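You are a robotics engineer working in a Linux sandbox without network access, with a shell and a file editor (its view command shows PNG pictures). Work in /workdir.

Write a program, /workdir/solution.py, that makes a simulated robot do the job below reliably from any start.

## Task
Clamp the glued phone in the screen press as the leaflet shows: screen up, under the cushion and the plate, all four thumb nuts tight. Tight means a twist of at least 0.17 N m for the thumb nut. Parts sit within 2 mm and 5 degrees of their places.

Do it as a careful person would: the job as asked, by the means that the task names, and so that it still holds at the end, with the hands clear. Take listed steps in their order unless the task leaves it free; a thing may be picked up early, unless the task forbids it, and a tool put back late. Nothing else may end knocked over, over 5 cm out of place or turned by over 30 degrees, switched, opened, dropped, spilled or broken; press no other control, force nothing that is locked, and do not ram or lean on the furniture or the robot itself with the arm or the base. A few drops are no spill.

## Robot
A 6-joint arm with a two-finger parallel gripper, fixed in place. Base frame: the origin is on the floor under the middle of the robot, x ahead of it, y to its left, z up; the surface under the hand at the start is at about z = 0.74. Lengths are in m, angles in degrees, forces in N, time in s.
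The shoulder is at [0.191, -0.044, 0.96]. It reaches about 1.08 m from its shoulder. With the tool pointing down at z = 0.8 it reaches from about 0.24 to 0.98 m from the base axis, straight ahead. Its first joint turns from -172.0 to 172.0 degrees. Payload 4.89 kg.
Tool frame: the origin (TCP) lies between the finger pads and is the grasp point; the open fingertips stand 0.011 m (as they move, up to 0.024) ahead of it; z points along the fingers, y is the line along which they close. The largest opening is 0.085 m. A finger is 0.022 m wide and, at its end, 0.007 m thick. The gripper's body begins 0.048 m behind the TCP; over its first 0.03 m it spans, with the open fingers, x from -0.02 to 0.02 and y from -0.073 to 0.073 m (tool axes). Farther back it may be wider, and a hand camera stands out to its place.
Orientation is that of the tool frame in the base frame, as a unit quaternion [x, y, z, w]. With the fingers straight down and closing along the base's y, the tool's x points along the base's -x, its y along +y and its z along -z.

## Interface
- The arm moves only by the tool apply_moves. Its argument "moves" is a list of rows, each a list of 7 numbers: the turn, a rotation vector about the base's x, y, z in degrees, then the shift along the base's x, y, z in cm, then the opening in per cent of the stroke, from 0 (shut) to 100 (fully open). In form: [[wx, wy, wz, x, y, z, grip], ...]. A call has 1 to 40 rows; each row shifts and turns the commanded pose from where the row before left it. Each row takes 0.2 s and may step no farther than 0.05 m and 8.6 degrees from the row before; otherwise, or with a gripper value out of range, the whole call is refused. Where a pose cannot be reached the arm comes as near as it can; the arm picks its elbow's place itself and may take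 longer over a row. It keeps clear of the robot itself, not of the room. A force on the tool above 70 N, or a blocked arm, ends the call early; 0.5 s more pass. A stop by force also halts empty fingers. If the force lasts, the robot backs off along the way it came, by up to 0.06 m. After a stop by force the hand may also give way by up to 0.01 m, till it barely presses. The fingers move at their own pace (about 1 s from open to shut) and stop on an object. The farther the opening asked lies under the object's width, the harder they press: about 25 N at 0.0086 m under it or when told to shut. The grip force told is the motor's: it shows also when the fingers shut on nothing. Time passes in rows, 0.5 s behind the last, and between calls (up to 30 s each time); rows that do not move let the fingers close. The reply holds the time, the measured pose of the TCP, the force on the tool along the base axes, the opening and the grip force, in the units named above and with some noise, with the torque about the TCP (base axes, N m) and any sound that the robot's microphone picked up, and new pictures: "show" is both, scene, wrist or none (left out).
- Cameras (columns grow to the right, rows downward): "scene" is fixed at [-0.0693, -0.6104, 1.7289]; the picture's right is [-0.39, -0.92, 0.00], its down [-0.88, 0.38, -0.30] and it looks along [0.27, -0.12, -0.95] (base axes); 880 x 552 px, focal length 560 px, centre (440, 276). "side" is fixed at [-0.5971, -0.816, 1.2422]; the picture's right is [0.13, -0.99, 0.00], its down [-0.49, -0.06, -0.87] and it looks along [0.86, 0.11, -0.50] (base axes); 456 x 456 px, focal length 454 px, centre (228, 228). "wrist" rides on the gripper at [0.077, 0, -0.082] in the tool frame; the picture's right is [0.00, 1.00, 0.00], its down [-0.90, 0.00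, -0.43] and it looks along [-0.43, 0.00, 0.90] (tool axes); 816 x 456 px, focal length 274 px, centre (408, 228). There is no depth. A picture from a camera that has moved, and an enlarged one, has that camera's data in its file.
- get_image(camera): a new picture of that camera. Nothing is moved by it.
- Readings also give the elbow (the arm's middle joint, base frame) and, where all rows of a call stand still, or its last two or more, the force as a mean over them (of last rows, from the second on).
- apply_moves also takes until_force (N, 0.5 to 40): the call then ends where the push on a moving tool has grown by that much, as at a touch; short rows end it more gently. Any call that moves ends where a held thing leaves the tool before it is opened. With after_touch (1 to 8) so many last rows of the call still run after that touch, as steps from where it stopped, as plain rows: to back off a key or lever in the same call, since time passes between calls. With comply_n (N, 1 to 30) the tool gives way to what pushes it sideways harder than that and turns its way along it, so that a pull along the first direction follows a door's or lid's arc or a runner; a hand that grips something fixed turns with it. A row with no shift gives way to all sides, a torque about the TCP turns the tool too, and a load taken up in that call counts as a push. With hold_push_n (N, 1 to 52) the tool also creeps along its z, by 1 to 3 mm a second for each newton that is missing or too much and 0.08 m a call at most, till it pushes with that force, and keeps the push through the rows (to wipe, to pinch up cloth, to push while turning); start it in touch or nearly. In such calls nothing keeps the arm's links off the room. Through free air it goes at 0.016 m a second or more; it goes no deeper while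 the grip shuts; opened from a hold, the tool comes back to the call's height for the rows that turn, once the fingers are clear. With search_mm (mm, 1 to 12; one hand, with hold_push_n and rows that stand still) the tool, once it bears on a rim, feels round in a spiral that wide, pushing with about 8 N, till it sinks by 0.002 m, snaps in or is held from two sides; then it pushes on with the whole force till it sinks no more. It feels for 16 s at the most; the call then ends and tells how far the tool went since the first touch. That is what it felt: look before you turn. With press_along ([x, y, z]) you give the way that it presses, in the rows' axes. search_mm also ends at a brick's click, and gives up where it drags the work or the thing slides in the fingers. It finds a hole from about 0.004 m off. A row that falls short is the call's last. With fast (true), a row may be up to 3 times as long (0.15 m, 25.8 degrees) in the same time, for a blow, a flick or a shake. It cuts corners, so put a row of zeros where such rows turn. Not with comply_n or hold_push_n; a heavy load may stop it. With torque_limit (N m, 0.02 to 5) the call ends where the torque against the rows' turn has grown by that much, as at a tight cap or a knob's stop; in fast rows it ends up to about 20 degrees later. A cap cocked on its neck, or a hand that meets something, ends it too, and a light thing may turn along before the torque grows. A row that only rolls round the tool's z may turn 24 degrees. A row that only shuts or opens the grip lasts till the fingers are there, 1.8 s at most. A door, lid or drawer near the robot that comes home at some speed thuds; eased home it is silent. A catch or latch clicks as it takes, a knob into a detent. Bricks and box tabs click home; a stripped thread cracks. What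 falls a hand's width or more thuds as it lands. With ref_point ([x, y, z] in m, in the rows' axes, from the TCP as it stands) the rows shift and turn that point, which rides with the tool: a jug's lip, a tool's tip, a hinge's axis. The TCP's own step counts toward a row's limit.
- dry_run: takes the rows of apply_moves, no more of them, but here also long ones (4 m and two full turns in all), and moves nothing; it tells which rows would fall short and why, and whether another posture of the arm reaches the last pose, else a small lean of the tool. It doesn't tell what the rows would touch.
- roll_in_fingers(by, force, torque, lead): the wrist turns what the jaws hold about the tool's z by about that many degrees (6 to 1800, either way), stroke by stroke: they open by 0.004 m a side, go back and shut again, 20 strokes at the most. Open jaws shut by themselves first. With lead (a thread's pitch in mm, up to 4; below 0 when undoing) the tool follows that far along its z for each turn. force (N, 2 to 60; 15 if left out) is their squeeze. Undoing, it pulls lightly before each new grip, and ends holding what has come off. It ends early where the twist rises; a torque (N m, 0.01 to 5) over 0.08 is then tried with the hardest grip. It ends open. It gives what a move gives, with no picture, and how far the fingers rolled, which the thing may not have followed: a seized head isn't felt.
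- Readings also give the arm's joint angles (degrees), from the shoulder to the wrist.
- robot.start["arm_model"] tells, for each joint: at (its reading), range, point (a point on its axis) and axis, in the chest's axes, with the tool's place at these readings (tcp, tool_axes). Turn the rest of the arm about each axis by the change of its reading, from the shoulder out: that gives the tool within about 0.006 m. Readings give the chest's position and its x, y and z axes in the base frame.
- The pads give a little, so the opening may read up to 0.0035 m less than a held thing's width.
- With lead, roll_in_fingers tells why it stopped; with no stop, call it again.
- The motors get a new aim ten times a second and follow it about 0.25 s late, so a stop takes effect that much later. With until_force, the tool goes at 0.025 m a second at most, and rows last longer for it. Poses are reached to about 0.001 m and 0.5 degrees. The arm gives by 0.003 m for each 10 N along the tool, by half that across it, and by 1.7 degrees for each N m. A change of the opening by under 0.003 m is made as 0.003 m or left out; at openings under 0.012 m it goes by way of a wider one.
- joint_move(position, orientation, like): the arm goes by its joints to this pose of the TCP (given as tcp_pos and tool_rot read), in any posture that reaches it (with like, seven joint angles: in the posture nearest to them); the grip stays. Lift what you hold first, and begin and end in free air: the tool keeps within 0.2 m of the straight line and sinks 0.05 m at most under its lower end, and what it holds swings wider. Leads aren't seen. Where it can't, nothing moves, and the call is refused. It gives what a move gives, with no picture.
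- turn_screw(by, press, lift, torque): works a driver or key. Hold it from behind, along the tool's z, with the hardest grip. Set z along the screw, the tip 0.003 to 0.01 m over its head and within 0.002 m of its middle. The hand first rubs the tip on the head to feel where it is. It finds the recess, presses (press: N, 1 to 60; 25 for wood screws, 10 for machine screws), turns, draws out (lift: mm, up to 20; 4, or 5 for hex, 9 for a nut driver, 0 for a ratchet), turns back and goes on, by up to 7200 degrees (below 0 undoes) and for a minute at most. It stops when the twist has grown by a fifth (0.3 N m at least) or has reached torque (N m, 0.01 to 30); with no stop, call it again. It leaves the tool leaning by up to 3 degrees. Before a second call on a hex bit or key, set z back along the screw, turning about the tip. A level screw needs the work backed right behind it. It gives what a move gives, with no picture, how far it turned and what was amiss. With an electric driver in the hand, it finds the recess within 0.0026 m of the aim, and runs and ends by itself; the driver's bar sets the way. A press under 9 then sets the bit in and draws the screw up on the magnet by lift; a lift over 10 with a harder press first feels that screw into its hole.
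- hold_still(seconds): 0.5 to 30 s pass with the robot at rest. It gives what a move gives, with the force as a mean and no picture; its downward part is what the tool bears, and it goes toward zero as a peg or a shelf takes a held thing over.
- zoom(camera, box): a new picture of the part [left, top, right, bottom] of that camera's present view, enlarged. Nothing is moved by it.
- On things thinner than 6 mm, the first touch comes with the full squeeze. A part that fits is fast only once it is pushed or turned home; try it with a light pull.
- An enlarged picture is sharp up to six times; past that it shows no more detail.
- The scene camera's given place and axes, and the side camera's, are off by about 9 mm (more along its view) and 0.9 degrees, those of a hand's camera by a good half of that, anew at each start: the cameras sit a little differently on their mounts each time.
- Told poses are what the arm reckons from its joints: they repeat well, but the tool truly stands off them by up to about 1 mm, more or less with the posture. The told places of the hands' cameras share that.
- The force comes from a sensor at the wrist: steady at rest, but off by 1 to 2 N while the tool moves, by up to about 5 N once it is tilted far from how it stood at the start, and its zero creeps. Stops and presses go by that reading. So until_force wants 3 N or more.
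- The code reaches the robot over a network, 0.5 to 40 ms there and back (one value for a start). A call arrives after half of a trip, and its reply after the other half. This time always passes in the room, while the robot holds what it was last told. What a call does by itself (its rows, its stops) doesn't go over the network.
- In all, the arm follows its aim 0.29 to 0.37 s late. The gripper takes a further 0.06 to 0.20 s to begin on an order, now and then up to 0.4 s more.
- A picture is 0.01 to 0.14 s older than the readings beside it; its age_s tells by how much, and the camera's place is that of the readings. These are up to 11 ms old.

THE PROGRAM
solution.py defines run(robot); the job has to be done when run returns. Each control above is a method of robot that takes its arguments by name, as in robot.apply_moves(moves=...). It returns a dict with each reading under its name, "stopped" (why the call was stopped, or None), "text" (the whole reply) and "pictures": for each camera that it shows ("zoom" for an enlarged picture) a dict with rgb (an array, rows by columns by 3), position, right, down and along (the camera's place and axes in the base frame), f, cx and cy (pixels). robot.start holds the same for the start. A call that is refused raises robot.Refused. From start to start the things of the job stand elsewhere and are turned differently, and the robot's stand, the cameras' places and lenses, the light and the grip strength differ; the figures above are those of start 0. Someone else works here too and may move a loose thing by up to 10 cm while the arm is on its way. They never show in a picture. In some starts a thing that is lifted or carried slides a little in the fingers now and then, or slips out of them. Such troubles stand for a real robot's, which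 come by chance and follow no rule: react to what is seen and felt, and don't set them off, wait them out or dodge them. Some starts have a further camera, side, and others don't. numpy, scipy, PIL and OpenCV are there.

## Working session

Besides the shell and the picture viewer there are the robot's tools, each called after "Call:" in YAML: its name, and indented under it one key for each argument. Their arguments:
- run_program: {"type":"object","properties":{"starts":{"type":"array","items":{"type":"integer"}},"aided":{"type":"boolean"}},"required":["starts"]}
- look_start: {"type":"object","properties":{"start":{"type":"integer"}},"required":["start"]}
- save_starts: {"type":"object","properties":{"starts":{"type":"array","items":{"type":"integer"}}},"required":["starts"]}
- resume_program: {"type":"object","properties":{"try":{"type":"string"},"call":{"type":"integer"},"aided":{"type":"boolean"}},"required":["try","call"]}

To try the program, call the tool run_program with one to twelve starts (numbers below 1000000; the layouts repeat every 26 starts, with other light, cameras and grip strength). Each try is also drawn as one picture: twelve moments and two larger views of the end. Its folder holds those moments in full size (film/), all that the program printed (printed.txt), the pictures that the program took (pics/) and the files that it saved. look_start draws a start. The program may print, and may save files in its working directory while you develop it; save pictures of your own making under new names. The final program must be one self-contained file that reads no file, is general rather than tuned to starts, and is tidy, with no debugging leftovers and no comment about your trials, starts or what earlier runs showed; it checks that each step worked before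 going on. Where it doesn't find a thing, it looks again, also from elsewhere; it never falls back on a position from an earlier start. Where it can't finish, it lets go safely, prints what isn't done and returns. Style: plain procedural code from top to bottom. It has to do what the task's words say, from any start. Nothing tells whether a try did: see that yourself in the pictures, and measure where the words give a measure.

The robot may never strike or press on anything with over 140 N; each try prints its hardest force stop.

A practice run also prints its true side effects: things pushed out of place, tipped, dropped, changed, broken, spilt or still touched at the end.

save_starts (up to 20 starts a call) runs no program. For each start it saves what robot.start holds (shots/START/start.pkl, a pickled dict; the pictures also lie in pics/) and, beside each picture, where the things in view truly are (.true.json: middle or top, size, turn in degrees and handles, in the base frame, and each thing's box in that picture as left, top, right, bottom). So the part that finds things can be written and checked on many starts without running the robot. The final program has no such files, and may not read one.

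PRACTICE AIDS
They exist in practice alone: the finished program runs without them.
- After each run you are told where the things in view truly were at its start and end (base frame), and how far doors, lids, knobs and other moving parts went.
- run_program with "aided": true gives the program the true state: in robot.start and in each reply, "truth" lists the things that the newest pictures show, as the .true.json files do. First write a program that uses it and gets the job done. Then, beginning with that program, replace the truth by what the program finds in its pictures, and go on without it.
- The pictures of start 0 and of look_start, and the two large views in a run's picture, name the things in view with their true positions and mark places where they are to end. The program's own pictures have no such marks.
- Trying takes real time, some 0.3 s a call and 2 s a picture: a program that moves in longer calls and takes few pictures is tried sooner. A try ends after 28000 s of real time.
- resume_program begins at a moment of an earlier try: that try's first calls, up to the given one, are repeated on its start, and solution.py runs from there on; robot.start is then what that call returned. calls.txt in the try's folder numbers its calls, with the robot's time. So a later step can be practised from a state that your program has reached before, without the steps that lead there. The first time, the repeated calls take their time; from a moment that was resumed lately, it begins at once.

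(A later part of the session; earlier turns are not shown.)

Call:
run_program:
  starts: [313,311,157,310,312,314,315,317,318,321,62,99]
  aided: true

```text
start 313: the program ran to its end; ended at 1017 s after 612 calls; force stops 0; side effects: none; picture: runs/055_start313/film.png
truly, at the start (base frame, m): press base middle [0.111, -0.688, 0.767], turned 65.0 degrees; glued phone middle [-0.06, -0.835, 0.745], turned -102.0 degrees; press cushion middle [0.095, -0.94, 0.744], turned -154.0 degrees; press plate middle [0.221, -0.475, 0.756], turned 173.0 degrees; thumb nut middle [0.181, -0.821, 0.747], turned 16.0 degrees; thumb nut middle [0.341, -0.713, 0.747], turned -130.0 degrees; thumb nut middle [0.27, -0.819, 0.747], turned 62.0 degrees; thumb nut middle [0.312, -0.852, 0.747], turned 48.0 degrees
truly, at the end (base frame, m): press base middle [0.111, -0.688, 0.767], turned 65.0 degrees; glued phone middle [0.111, -0.688, 0.762], turned -115.0 degrees; press cushion middle [0.111, -0.688, 0.771], turned -115.0 degrees; press plate middle [0.11, -0.687, 0.792], turned -115.0 degrees; thumb nut middle [0.12, -0.772, 0.791], turned 146.0 degrees; thumb nut middle [0.041, -0.734, 0.791], turned -29.0 degrees; thumb nut middle [0.182, -0.641, 0.791], turned 156.0 degrees; thumb nut middle [0.102, -0.604, 0.791], turned 143.0 degrees
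forced (0, 3) 0.0
The phone is clamped and all four nuts are tight.
sim 1017s real 1474s pics 70

start 311: the program ran to its end; ended at 1011 s after 601 calls; force stops 0; side effects: none; picture: runs/055_start311/film.png
truly, at the start (base frame, m): press base middle [0.614, 0.392, 0.767], turned -90.0 degrees; glued phone middle [0.457, 0.188, 0.745], turned 161.0 degrees; press cushion middle [0.692, 0.211, 0.744], turned -45.0 degrees; press plate middle [0.53, 0.65, 0.756], turned -128.0 degrees; thumb nut middle [0.724, 0.573, 0.747], turned -138.0 degrees; thumb nut middle [0.729, 0.347, 0.747], turned -33.0 degrees; thumb nut middle [0.477, 0.498, 0.747], turned -93.0 degrees; thumb nut middle [0.668, 0.57, 0.747], turned -133.0 degrees
truly, at the end (base frame, m): press base middle [0.613, 0.392, 0.767], turned -90.0 degrees; glued phone middle [0.614, 0.392, 0.762], turned 90.0 degrees; press cushion middle [0.614, 0.392, 0.771], turned -90.0 degrees; press plate middle [0.613, 0.392, 0.792], turned -91.0 degrees; thumb nut middle [0.57, 0.464, 0.791], turned -89.0 degrees; thumb nut middle [0.658, 0.464, 0.791], turned -160.0 degrees; thumb nut middle [0.569, 0.32, 0.791], turned 127.0 degrees; thumb nut middle [0.657, 0.32, 0.791], turned 76.0 degrees; leaflet middle [0.937, 0.335, 0.873], turned -85.0 degrees
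forced (3, 3) -1.2
The phone is clamped and all four nuts are tight.
sim 1011s real 1559s pics 68

start 157: the program ran to its end; ended at 1090 s after 619 calls; force stops 0; side effects: none; picture: runs/055_start157/film.png
truly, at the start (base frame, m): press base middle [0.111, -0.688, 0.767], turned 65.0 degrees; glued phone middle [-0.06, -0.835, 0.745], turned -102.0 degrees; press cushion middle [0.095, -0.94, 0.744], turned -154.0 degrees; press plate middle [0.221, -0.475, 0.756], turned 173.0 degrees; thumb nut middle [0.181, -0.821, 0.747], turned 16.0 degrees; thumb nut middle [0.341, -0.713, 0.747], turned -130.0 degrees; thumb nut middle [0.27, -0.819, 0.747], turned 62.0 degrees; thumb nut middle [0.312, -0.852, 0.747], turned 48.0 degrees
truly, at the end (base frame, m): press base middle [0.112, -0.688, 0.767], turned 64.0 degrees; glued phone middle [0.112, -0.688, 0.762], turned -116.0 degrees; press cushion middle [0.112, -0.688, 0.771], turned -116.0 degrees; press plate middle [0.113, -0.687, 0.792], turned -116.0 degrees; thumb nut middle [0.12, -0.772, 0.791], turned 156.0 degrees; thumb nut middle [0.183, -0.642, 0.791], turned -45.0 degrees; thumb nut middle [0.041, -0.734, 0.791], turned 161.0 degrees; thumb nut middle [0.103, -0.604, 0.791], turned 128.0 degrees; leaflet middle [0.361, -1.043, 0.873], turned -139.0 degrees
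forced (3, -3) 0.0
The phone is clamped and all four nuts are tight.
sim 1090s real 1628s pics 72

start 310: the program ran to its end; ended at 1250 s after 743 calls; force stops 0; side effects: none; picture: runs/055_start310/film.png
truly, at the start (base frame, m): press base middle [0.138, -0.774, 0.767], turned -135.0 degrees; glued phone middle [-0.044, -0.744, 0.745], turned -120.0 degrees; press cushion middle [0.02, -0.878, 0.744], turned -38.0 degrees; press plate middle [0.253, -0.543, 0.756], turned -71.0 degrees; thumb nut middle [0.23, -0.851, 0.747], turned 0.0 degrees; thumb nut middle [0.484, -0.648, 0.747], turned 57.0 degrees; thumb nut middle [0.363, -0.672, 0.747], turned 72.0 degrees; thumb nut middle [0.081, -0.685, 0.747], turned 125.0 degrees
truly, at the end (base frame, m): press base middle [0.131, -0.767, 0.767], turned -135.0 degrees; glued phone middle [0.131, -0.767, 0.762], turned -135.0 degrees; press cushion middle [0.131, -0.767, 0.771], turned 45.0 degrees; press plate middle [0.131, -0.766, 0.792], turned -135.0 degrees; thumb nut middle [0.213, -0.747, 0.791], turned 118.0 degrees; thumb nut middle [0.111, -0.849, 0.791], turned -88.0 degrees; thumb nut middle [0.15, -0.685, 0.791], turned -161.0 degrees; thumb nut middle [0.049, -0.787, 0.791], turned -43.0 degrees; leaflet middle [0.37, -1.011, 0.873], turned -125.0 degrees
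Mishap: the phone slipped out of the fingers.
Mishap: the phone slipped out of the fingers.
Mishap: the plate is no longer where it was seen.
forced (3, 3) 0.0
Mishap: the nut slipped out of the fingers.
Mishap: the nut slipped out of the fingers.
The phone is clamped and all four nuts are tight.
sim 1250s real 1852s pics 102

start 312: the program ran to its end; ended at 1310 s after 856 calls; force stops 0; side effects: none; picture: runs/055_start312/film.png
truly, at the start (base frame, m): press base middle [0.237, -0.769, 0.767], turned 128.0 degrees; glued phone middle [-0.11, -0.728, 0.745], turned -29.0 degrees; press cushion middle [0.06, -0.854, 0.744], turned 14.0 degrees; press plate middle [0.345, -0.649, 0.756], turned 150.0 degrees; thumb nut middle [0.514, -0.644, 0.747], turned -112.0 degrees; thumb nut middle [0.378, -0.523, 0.747], turned -102.0 degrees; thumb nut middle [0.195, -0.878, 0.747], turned 98.0 degrees; thumb nut middle [0.07, -0.646, 0.747], turned 103.0 degrees; new keypad middle [0.451, -0.437, 0.757], turned -135.0 degrees; small parts mat middle [0.481, -0.467, 0.746], turned -135.0 degrees; new screen middle [0.511, -0.496, 0.756], turned -135.0 degrees
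truly, at the end (base frame, m): press base middle [0.24, -0.765, 0.767], turned 124.0 degrees; glued phone middle [0.241, -0.765, 0.762], turned -55.0 degrees; press cushion middle [0.24, -0.765, 0.771], turned -56.0 degrees; press plate middle [0.24, -0.764, 0.792], turned 125.0 degrees; thumb nut middle [0.236, -0.681, 0.791], turned -99.0 degrees; thumb nut middle [0.245, -0.849, 0.791], turned -46.0 degrees; thumb nut middle [0.163, -0.73, 0.791], turned 142.0 degrees; thumb nut middle [0.317, -0.799, 0.791], turned 157.0 degrees; leaflet middle [0.349, -1.002, 0.873], turned -135.0 degrees
Mishap: the phone is no longer where it was seen.
forced (3, 0) 1.2
Mishap: the nut slipped out of the fingers.
The phone is clamped and all four nuts are tight.
sim 1310s real 2109s pics 98

start 314: the program ran to its end; ended at 983 s after 595 calls; force stops 0; side effects: none; picture: runs/055_start314/film.png
truly, at the start (base frame, m): press base middle [0.608, -0.401, 0.767], turned -1.0 degrees; glued phone middle [0.502, -0.664, 0.745], turned -113.0 degrees; press cushion middle [0.657, -0.59, 0.744], turned 114.0 degrees; press plate middle [0.633, -0.217, 0.756], turned -74.0 degrees; thumb nut middle [0.75, -0.562, 0.747], turned -49.0 degrees; thumb nut middle [0.467, -0.461, 0.747], turned -85.0 degrees; thumb nut middle [0.781, -0.312, 0.747], turned 113.0 degrees; thumb nut middle [0.756, -0.109, 0.747], turned -31.0 degrees; new keypad middle [0.578, -0.04, 0.757], turned -90.0 degrees; new screen middle [0.662, -0.04, 0.756], turned -90.0 degrees; small parts mat middle [0.62, -0.04, 0.746], turned -90.0 degrees; worn keypad middle [0.594, 0.12, 0.77], turned -90.0 degrees; front shell middle [0.62, 0.12, 0.77], turned -90.0 degrees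; cracked screen middle [0.646, 0.12, 0.769], turned -90.0 degrees
truly, at the end (base frame, m): press base middle [0.607, -0.4, 0.767], turned -1.0 degrees; glued phone middle [0.606, -0.4, 0.762], turned 179.0 degrees; press cushion middle [0.606, -0.4, 0.771], turned 179.0 degrees; press plate middle [0.606, -0.399, 0.792], turned -1.0 degrees; thumb nut middle [0.68, -0.358, 0.791], turned -18.0 degrees; thumb nut middle [0.534, -0.442, 0.791], turned -19.0 degrees; thumb nut middle [0.678, -0.446, 0.791], turned 142.0 degrees; thumb nut middle [0.536, -0.354, 0.791], turned -5.0 degrees; new keypad middle [0.578, -0.04, 0.757], turned -90.0 degrees; small parts mat middle [0.62, -0.04, 0.746], turned -90.0 degrees; new screen middle [0.662, -0.04, 0.756], turned -90.0 degrees
forced (-3, 3) 1.2
The phone is clamped and all four nuts are tight.
sim 983s real 1429s pics 68

start 315: the program ran to its end; ended at 1001 s after 596 calls; force stops 0; side effects: none; picture: runs/055_start315/film.png
truly, at the start (base frame, m): press base middle [0.459, -0.523, 0.767], turned -35.0 degrees; glued phone middle [0.468, -0.725, 0.745], turned -168.0 degrees; press cushion middle [0.712, -0.612, 0.744], turned 133.0 degrees; press plate middle [0.56, -0.235, 0.756], turned -175.0 degrees; thumb nut middle [0.765, -0.51, 0.747], turned -58.0 degrees; thumb nut middle [0.786, -0.269, 0.747], turned 159.0 degrees; thumb nut middle [0.701, -0.381, 0.747], turned -100.0 degrees; thumb nut middle [0.553, -0.39, 0.747], turned 112.0 degrees
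truly, at the end (base frame, m): press base middle [0.458, -0.52, 0.767], turned -35.0 degrees; glued phone middle [0.457, -0.52, 0.762], turned 145.0 degrees; press cushion middle [0.459, -0.52, 0.771], turned 145.0 degrees; press plate middle [0.459, -0.519, 0.792], turned 145.0 degrees; thumb nut middle [0.492, -0.597, 0.791], turned 2.0 degrees; thumb nut middle [0.542, -0.525, 0.791], turned -156.0 degrees; thumb nut middle [0.374, -0.514, 0.791], turned -71.0 degrees; thumb nut middle [0.425, -0.442, 0.791], turned -171.0 degrees
forced (0, -3) 0.0
The phone is clamped and all four nuts are tight.
sim 1001s real 1502s pics 68

start 317: the program ran to its end; ended at 1025 s after 619 calls; force stops 0; side effects: none; picture: runs/055_start317/film.png
truly, at the start (base frame, m): press base middle [0.648, -0.489, 0.767], turned -24.0 degrees; glued phone middle [0.56, -0.72, 0.745], turned -77.0 degrees; press cushion middle [0.7, -0.658, 0.744], turned -180.0 degrees; press plate middle [0.561, -0.277, 0.756], turned 15.0 degrees; thumb nut middle [0.661, -0.14, 0.747], turned -95.0 degrees; thumb nut middle [0.606, -0.167, 0.747], turned -165.0 degrees; thumb nut middle [0.463, -0.523, 0.747], turned 87.0 degrees; thumb nut middle [0.827, -0.288, 0.747], turned -63.0 degrees
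truly, at the end (base frame, m): press base middle [0.648, -0.489, 0.767], turned -24.0 degrees; glued phone middle [0.648, -0.489, 0.762], turned 156.0 degrees; press cushion middle [0.648, -0.49, 0.771], turned 156.0 degrees; press plate middle [0.649, -0.49, 0.792], turned -24.0 degrees; thumb nut middle [0.732, -0.478, 0.791], turned -28.0 degrees; thumb nut middle [0.565, -0.5, 0.791], turned -107.0 degrees; thumb nut middle [0.696, -0.558, 0.791], turned 164.0 degrees; thumb nut middle [0.6, -0.42, 0.791], turned -23.0 degrees; leaflet middle [0.937, -0.6, 0.873], turned -86.0 degrees
forced (-3, 3) 1.2
Mishap: the nut is no longer where it was seen.
The phone is clamped and all four nuts are tight.
sim 1024s real 1436s pics 75

start 318: the program ran to its end; ended at 1021 s after 598 calls; force stops 0; side effects: none; picture: runs/055_start318/film.png
truly, at the start (base frame, m): press base middle [0.435, -0.476, 0.767], turned -42.0 degrees; glued phone middle [0.449, -0.673, 0.745], turned -150.0 degrees; press cushion middle [0.684, -0.634, 0.744], turned 101.0 degrees; press plate middle [0.546, -0.222, 0.756], turned -44.0 degrees; thumb nut middle [0.653, -0.438, 0.747], turned 128.0 degrees; thumb nut middle [0.592, -0.525, 0.747], turned -71.0 degrees; thumb nut middle [0.697, -0.316, 0.747], turned -144.0 degrees; thumb nut middle [0.688, -0.263, 0.747], turned 121.0 degrees
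truly, at the end (base frame, m): press base middle [0.436, -0.475, 0.767], turned -43.0 degrees; glued phone middle [0.435, -0.475, 0.762], turned 137.0 degrees; press cushion middle [0.436, -0.475, 0.771], turned 137.0 degrees; press plate middle [0.435, -0.476, 0.792], turned -43.0 degrees; thumb nut middle [0.518, -0.492, 0.791], turned -154.0 degrees; thumb nut middle [0.458, -0.556, 0.791], turned -13.0 degrees; thumb nut middle [0.353, -0.458, 0.791], turned -82.0 degrees; thumb nut middle [0.413, -0.394, 0.791], turned 172.0 degrees
forced (0, 3) 1.2
The phone is clamped and all four nuts are tight.
sim 1021s real 1508s pics 68

start 321: the program ran to its end; ended at 1040 s after 618 calls; force stops 0; side effects: none; picture: runs/055_start321/film.png
truly, at the start (base frame, m): press base middle [0.771, 0.062, 0.767], turned -45.0 degrees; glued phone middle [0.869, -0.202, 0.745], turned 112.0 degrees; press cushion middle [0.908, 0.133, 0.744], turned -172.0 degrees; press plate middle [0.573, 0.268, 0.756], turned -47.0 degrees; thumb nut middle [0.647, 0.442, 0.747], turned 46.0 degrees; thumb nut middle [0.787, 0.284, 0.747], turned 33.0 degrees; thumb nut middle [0.651, -0.03, 0.747], turned 176.0 degrees; thumb nut middle [0.582, -0.026, 0.747], turned 180.0 degrees
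truly, at the end (base frame, m): press base middle [0.771, 0.062, 0.767], turned -45.0 degrees; glued phone middle [0.771, 0.062, 0.762], turned 135.0 degrees; press cushion middle [0.771, 0.062, 0.771], turned 135.0 degrees; press plate middle [0.77, 0.062, 0.792], turned -45.0 degrees; thumb nut middle [0.689, 0.082, 0.791], turned 155.0 degrees; thumb nut middle [0.853, 0.042, 0.791], turned 176.0 degrees; thumb nut middle [0.751, 0.144, 0.791], turned -2.0 degrees; thumb nut middle [0.791, -0.02, 0.791], turned -56.0 degrees; leaflet middle [1.018, 0.308, 0.873], turned -48.0 degrees
Mishap: the phone is no longer where it was seen.
forced (3, 3) 0.0
The phone is clamped and all four nuts are tight.
sim 1040s real 1543s pics 76

start 62: the program ran to its end; ended at 1278 s after 779 calls; force stops 0; side effects: none; picture: runs/055_start62/film.png
truly, at the start (base frame, m): press base middle [0.818, -0.01, 0.767], turned -4.0 degrees; glued phone middle [0.539, -0.056, 0.745], turned -38.0 degrees; press cushion middle [0.876, -0.241, 0.744], turned 18.0 degrees; press plate middle [1.064, -0.018, 0.756], turned 19.0 degrees; thumb nut middle [0.792, -0.141, 0.747], turned -123.0 degrees; thumb nut middle [1.041, -0.178, 0.747], turned 170.0 degrees; thumb nut middle [0.87, -0.115, 0.747], turned -74.0 degrees; thumb nut middle [0.69, -0.075, 0.747], turned 101.0 degrees
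truly, at the end (base frame, m): press base middle [0.817, -0.01, 0.767], turned -5.0 degrees; glued phone middle [0.817, -0.01, 0.762], turned 175.0 degrees; press cushion middle [0.817, -0.01, 0.771], turned -5.0 degrees; press plate middle [0.818, -0.01, 0.792], turned 175.0 degrees; thumb nut middle [0.885, -0.06, 0.791], turned -64.0 degrees; thumb nut middle [0.742, -0.048, 0.791], turned 96.0 degrees; thumb nut middle [0.893, 0.028, 0.791], turned -65.0 degrees; thumb nut middle [0.749, 0.04, 0.791], turned 169.0 degrees
forced (3, -3) 0.0
The phone is clamped and all four nuts are tight.
sim 1278s real 2130s pics 89

start 99: the program ran to its end; ended at 2145 s after 1492 calls; force stops 0; side effects: none; picture: runs/055_start99/film.png
truly, at the start (base frame, m): press base middle [0.573, -0.744, 0.767], turned 52.0 degrees; glued phone middle [0.793, -0.592, 0.745], turned -101.0 degrees; press cushion middle [0.527, -0.503, 0.744], turned -31.0 degrees; press plate middle [0.759, -0.325, 0.756], turned -168.0 degrees; thumb nut middle [0.607, -0.395, 0.747], turned 157.0 degrees; thumb nut middle [0.834, -0.152, 0.747], turned 54.0 degrees; thumb nut middle [0.864, -0.2, 0.747], turned 85.0 degrees; thumb nut middle [0.696, -0.17, 0.747], turned 157.0 degrees
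truly, at the end (base frame, m): press base middle [0.584, -0.657, 0.767], turned 46.0 degrees; glued phone middle [0.584, -0.658, 0.762], turned -134.0 degrees; press cushion middle [0.584, -0.657, 0.771], turned 46.0 degrees; press plate middle [0.585, -0.657, 0.792], turned -134.0 degrees; thumb nut middle [0.566, -0.74, 0.791], turned -151.0 degrees; thumb nut middle [0.503, -0.678, 0.791], turned -55.0 degrees; thumb nut middle [0.603, -0.575, 0.791], turned -74.0 degrees; thumb nut middle [0.666, -0.636, 0.791], turned -133.0 degrees
Mishap: the phone slipped out of the fingers.
forced (3, -3) 0.0
Mishap: the nut slipped out of the fingers.
Mishap: the nut slipped out of the fingers.
Giving up: the twist on a nut stays too low.
Not done: nuts tightened.
sim 2145s real 3997s pics 157
```

```bash
cd /workdir; grep -E "TW|TF|TH|HEIGHTS|CP end" runs/055_start99/log.txt | cut -c1-200 | head -150; cat runs/055_start99/printed.txt | tail -20
```

```text
  280.4  CP end [ 0.04  0.01 -0.03 -0.1  -0.2   0.3 ]
  817.5  HEIGHTS [-0.  0.  1. -0.]
  826.4    TW 0 30 -   [  191   -91   -72  -109] lim 0.14 rolled 30 grip 19.4 T 0.01
  836.7    TW 1 30 -   [  191   -61   -72  -109] lim 0.14 rolled 30 grip 20.2 T -0.02
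  847.2    TW 2 30 -   [  191   -61   -42  -109] lim 0.13 rolled 30 grip 19.0 T -0.01
  857.8    TW 3 30 -   [  191   -61   -42   -79] lim 0.16 rolled 30 grip 19.9 T -0.01
  871.5  TW 0 30 -   [  221   -61   -42   -79] lim 0.14 rolled 30 grip 20.1 T -0.01
  881.9  TW 1 30 -   [  221   -31   -42   -79] lim 0.15 rolled 30 grip 19.9 T 0.01
  892.8  TW 2 30 -   [  221   -31   -12   -79] lim 0.15 rolled 30 grip 19.8 T 0.01
  903.2  TW 3 30 -   [  221   -31   -12   -49] lim 0.14 rolled 30 grip 20.2 T 0.03
  915.3  TW 0 30 -   [  250   -31   -12   -49] lim 0.15 rolled 30 grip 19.6 T 0.0
  926.1  TW 1 30 HIT [  250   -13   -12   -49] lim 0.14 rolled 19 grip 19.8 T -0.12
  936.5  TW 2 30 -   [  250   -13    18   -49] lim 0.15 rolled 30 grip 19.9 T 0.03
  947.0  TW 3 30 HIT [  250   -13    18   -35] lim 0.17 rolled 24 grip 19.7 T -0.09
  959.4  TW 0 60 HIT [  255   -13    18   -36] lim 0.14 rolled 24 grip 19.9 T -0.14
  970.2  TW 1 60 HIT [  255     0    18   -36] lim 0.18 rolled 14 grip 20.0 T -0.07
  979.8  TW 2 60 HIT [  255     0    19   -36] lim 0.14 rolled 2 grip 19.9 T -0.14
  989.3  TW 3 60 HIT [  255     0    19   -34] lim 0.13 rolled 1 grip 19.4 T -0.11
 1006.0  TF 0        [  285     0    19   -34]
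 1021.5  TF 1        [  285    29    19   -34]
 1039.2  TF 2        [  284    29    49   -34]
 1054.4  TF 3        [  284    28    49    -4]
 1071.7  TH 0 0.15   [  284    28    49    -4] grip 19.4 15 14 14 11 8 6 4 0 0 12
 1088.9  TH 1 0.17   [  284    29    49    -4] grip 19.4 17 13 8 8 7 4 3 -4 9 17
 1106.3  TH 2 0.16   [  284    29    50    -4] grip 19.4 16 15 10 13 8 8 1 3 -5 10
 1124.3  TH 3 0.19   [  284    29    50    -3] grip 19.4 17 19 4 11 8 7 5 0 -3 10
 1133.9  TW 0 30 HIT [  285    29    50    -3] lim 0.16 rolled 2 grip 19.7 T -0.08
 1143.6  TW 1 30 HIT [  285    29    50    -3] lim 0.09 rolled 0 grip 20.0 T -0.08
 1153.5  TW 2 30 HIT [  285    29    50    -3] lim 0.16 rolled 1 grip 19.8 T -0.11
 1169.9  TF 0        [  315    29    50    -3]
 1186.1  TF 1        [  314    59    50    -3]
 1204.4  TF 2        [  313    57    80    -4]
 1221.3  TH 0 0.14   [  313    57    80    -4] grip 19.8 14 10 9 4 -2 1 -2 -1 7 14
 1238.5  TH 1 0.19   [  313    57    80    -4] grip 19.8 13 10 11 5 1 0 -4 4 15 19
 1255.7  TH 2 0.18   [  313    57    80    -4] grip 19.8 17 18 10 14 5 -2 5 -5 -1 11
 1273.1  TH 3 0.17   [  313    57    81    -3] grip 19.8 15 17 13 12 7 5 5 3 -3 8
 1283.0  TW 0 30 HIT [  313    57    80    -3] lim 0.09 rolled 0 grip 19.5 T -0.03
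 1299.2  TF 0        [  343    56    80    -3]
 1316.2  TH 0 0.17   [  343    56    80    -4] grip 19.5 12 11 4 8 2 3 3 -2 11 17
 1333.6  TH 1 0.15   [  343    56    80    -4] grip 19.5 8 10 9 6 0 3 -2 2 15 15
 1351.0  TH 2 0.18   [  343    56    81    -4] grip 19.5 18 16 11 9 8 5 3 3 -4 2
 1368.0  TH 3 0.15   [  343    56    81    -3] grip 19.5 15 13 11 12 9 0 2 -4 -6 2
 1378.5  TW 1 30 HIT [  343    56    81    -3] lim 0.09 rolled 1 grip 20.4 T -0.01
 1387.8  TW 3 30 HIT [  343    56    81    -2] lim 0.18 rolled 4 grip 19.9 T -0.14
 1404.9  TF 1        [  342    87    81    -2]
 1423.1  TF 3        [  339    83    77    28]
 1440.1  TH 0 0.13   [  339    83    77    28] grip 19.9 12 10 5 2 4 -2 -3 13 12 8
 1457.5  TH 1 0.15   [  339    83    77    28] grip 19.9 15 6 8 2 0 -3 2 10 15 9
 1474.8  TH 2 0.19   [  339    83    77    28] grip 19.9 19 11 13 7 3 2 3 3 12 19
 1492.4  TH 3 0.16   [  339    83    77    28] grip 19.9 16 16 12 10 7 2 1 -2 1 2
 1502.1  TW 0 30 HIT [  339    83    77    28] lim 0.10 rolled 1 grip 20.0 T -0.04
 1513.0  TW 1 30 HIT [  339    83    77    28] lim 0.14 rolled 25 grip 19.7 T -0.08
 1522.3  TW 3 30 HIT [  339    83    77    28] lim 0.14 rolled 1 grip 20.3 T -0.05
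 1539.7  TF 0        [  369    83    77    28]
 1555.2  TF 1        [  368   112    77    28]
 1573.1  TF 3        [  364   108    73    58]
 1590.9  TH 0 0.12   [  364   107    73    57] grip 20.3 1 0 -1 1 -4 3 12 12 11 6
 1607.9  TH 1 0.21   [  364   107    73    58] grip 20.3 8 9 4 -2 -2 -3 0 10 21 9
 1625.9  TH 2 0.17   [  364   107    73    57] grip 20.3 5 8 4 1 3 -1 5 16 12 17
 1643.1  TH 3 0.23   [  364   108    73    58] grip 20.3 23 15 13 10 4 4 -1 -4 8 18
 1653.9  TW 0 30 HIT [  364   107    73    58] lim 0.14 rolled 20 grip 19.5 T -0.08
 1670.1  TF 0        [  393   106    73    57]
 1686.5  TH 0 0.17   [  393   106    72    56] grip 19.5 17 9 3 2 1 -4 -1 -3 -3 8
 1703.8  TH 1 0.16   [  393   106    72    56] grip 19.5 6 1 5 3 -4 1 3 12 16 7
 1721.1  TH 2 0.15   [  393   106    73    56] grip 19.5 8 13 9 0 -2 1 6 10 15 10
 1738.1  TH 3 0.18   [  393   106    73    56] grip 19.5 13 14 11 11 5 6 4 -1 9 18
 1748.2  TW 0 30 HIT [  393   106    73    56] lim 0.12 rolled 1 grip 19.3 T -0.05
 1759.1  TW 1 30 HIT [  393   106    73    56] lim 0.09 rolled 23 grip 19.6 T -0.11
 1768.8  TW 2 30 HIT [  393   106    73    56] lim 0.11 rolled 1 grip 20.0 T -0.02
 1786.6  TF 0        [  423   105    73    56]
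 1802.8  TF 1        [  421   134    73    56]
 1820.7  TF 2        [  417   129   104    56]
 1837.7  TH 0 0.12   [  417   129   104    55] grip 20.0 10 1 -2 -2 -5 -12 5 7 12 7
 1854.9  TH 1 0.15   [  417   129   104    55] grip 20.0 8 4 1 -6 -6 -6 6 15 12 8
 1871.9  TH 2 0.12   [  417   129   104    55] grip 20.0 5 2 3 1 -1 -8 5 6 12 7
 1889.3  TH 3 0.21   [  417   129   104    55] grip 20.0 18 1 11 2 2 -1 -3 -3 5 21
 1901.4  TW 0 30 HIT [  417   129   104    55] lim 0.09 rolled 23 grip 19.6 T -0.11
 1912.3  TW 1 30 HIT [  417   129   104    55] lim 0.09 rolled 24 grip 19.8 T -0.04
 1923.6  TW 2 30 HIT [  417   129   104    55] lim 0.11 rolled 25 grip 20.2 T 0.03
 1941.0  TF 0        [  442   128   103    55]
 1956.3  TF 1        [  440   156   103    55]
 1975.5  TF 2        [  434   150   133    55]
 1992.7  TH 0 0.12   [  433   150   133    55] grip 20.2 1 0 -8 -11 1 12 9 6 5 3
 2010.5  TH 1 0.18   [  434   150   133    55] grip 20.2 2 4 3 -5 -6 -4 12 18 9 8
 2028.5  TH 2 0.09   [  434   150   133    55] grip 20.2 9 8 9 1 3 -2 -5 -5 2 9
 2045.7  TH 3 0.18   [  434   150   133    55] grip 20.2 18 8 4 4 3 0 -1 -3 12 16
 2079.9  TH 0 0.11   [  434   150   133    55] grip 20.2 1 -4 -6 -11 -3 7 11 7 3 2
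 2097.1  TH 1 0.14   [  434   150   133    55] grip 20.2 4 0 -1 -5 -8 -4 4 14 11 6
 2114.9  TH 2 0.14   [  434   150   133    55] grip 20.2 14 11 7 3 3 -2 -6 -6 5 12
 2132.3  TH 3 0.17   [  434   151   133    55] grip 20.2 9 7 3 3 3 -4 -5 -5 9 17
Mishap: the phone slipped out of the fingers.
forced (3, -3) 0.0
Mishap: the nut slipped out of the fingers.
Mishap: the nut slipped out of the fingers.
Giving up: the twist on a nut stays too low.
Not done: nuts tightened.
sim 2145s real 3997s pics 157
```

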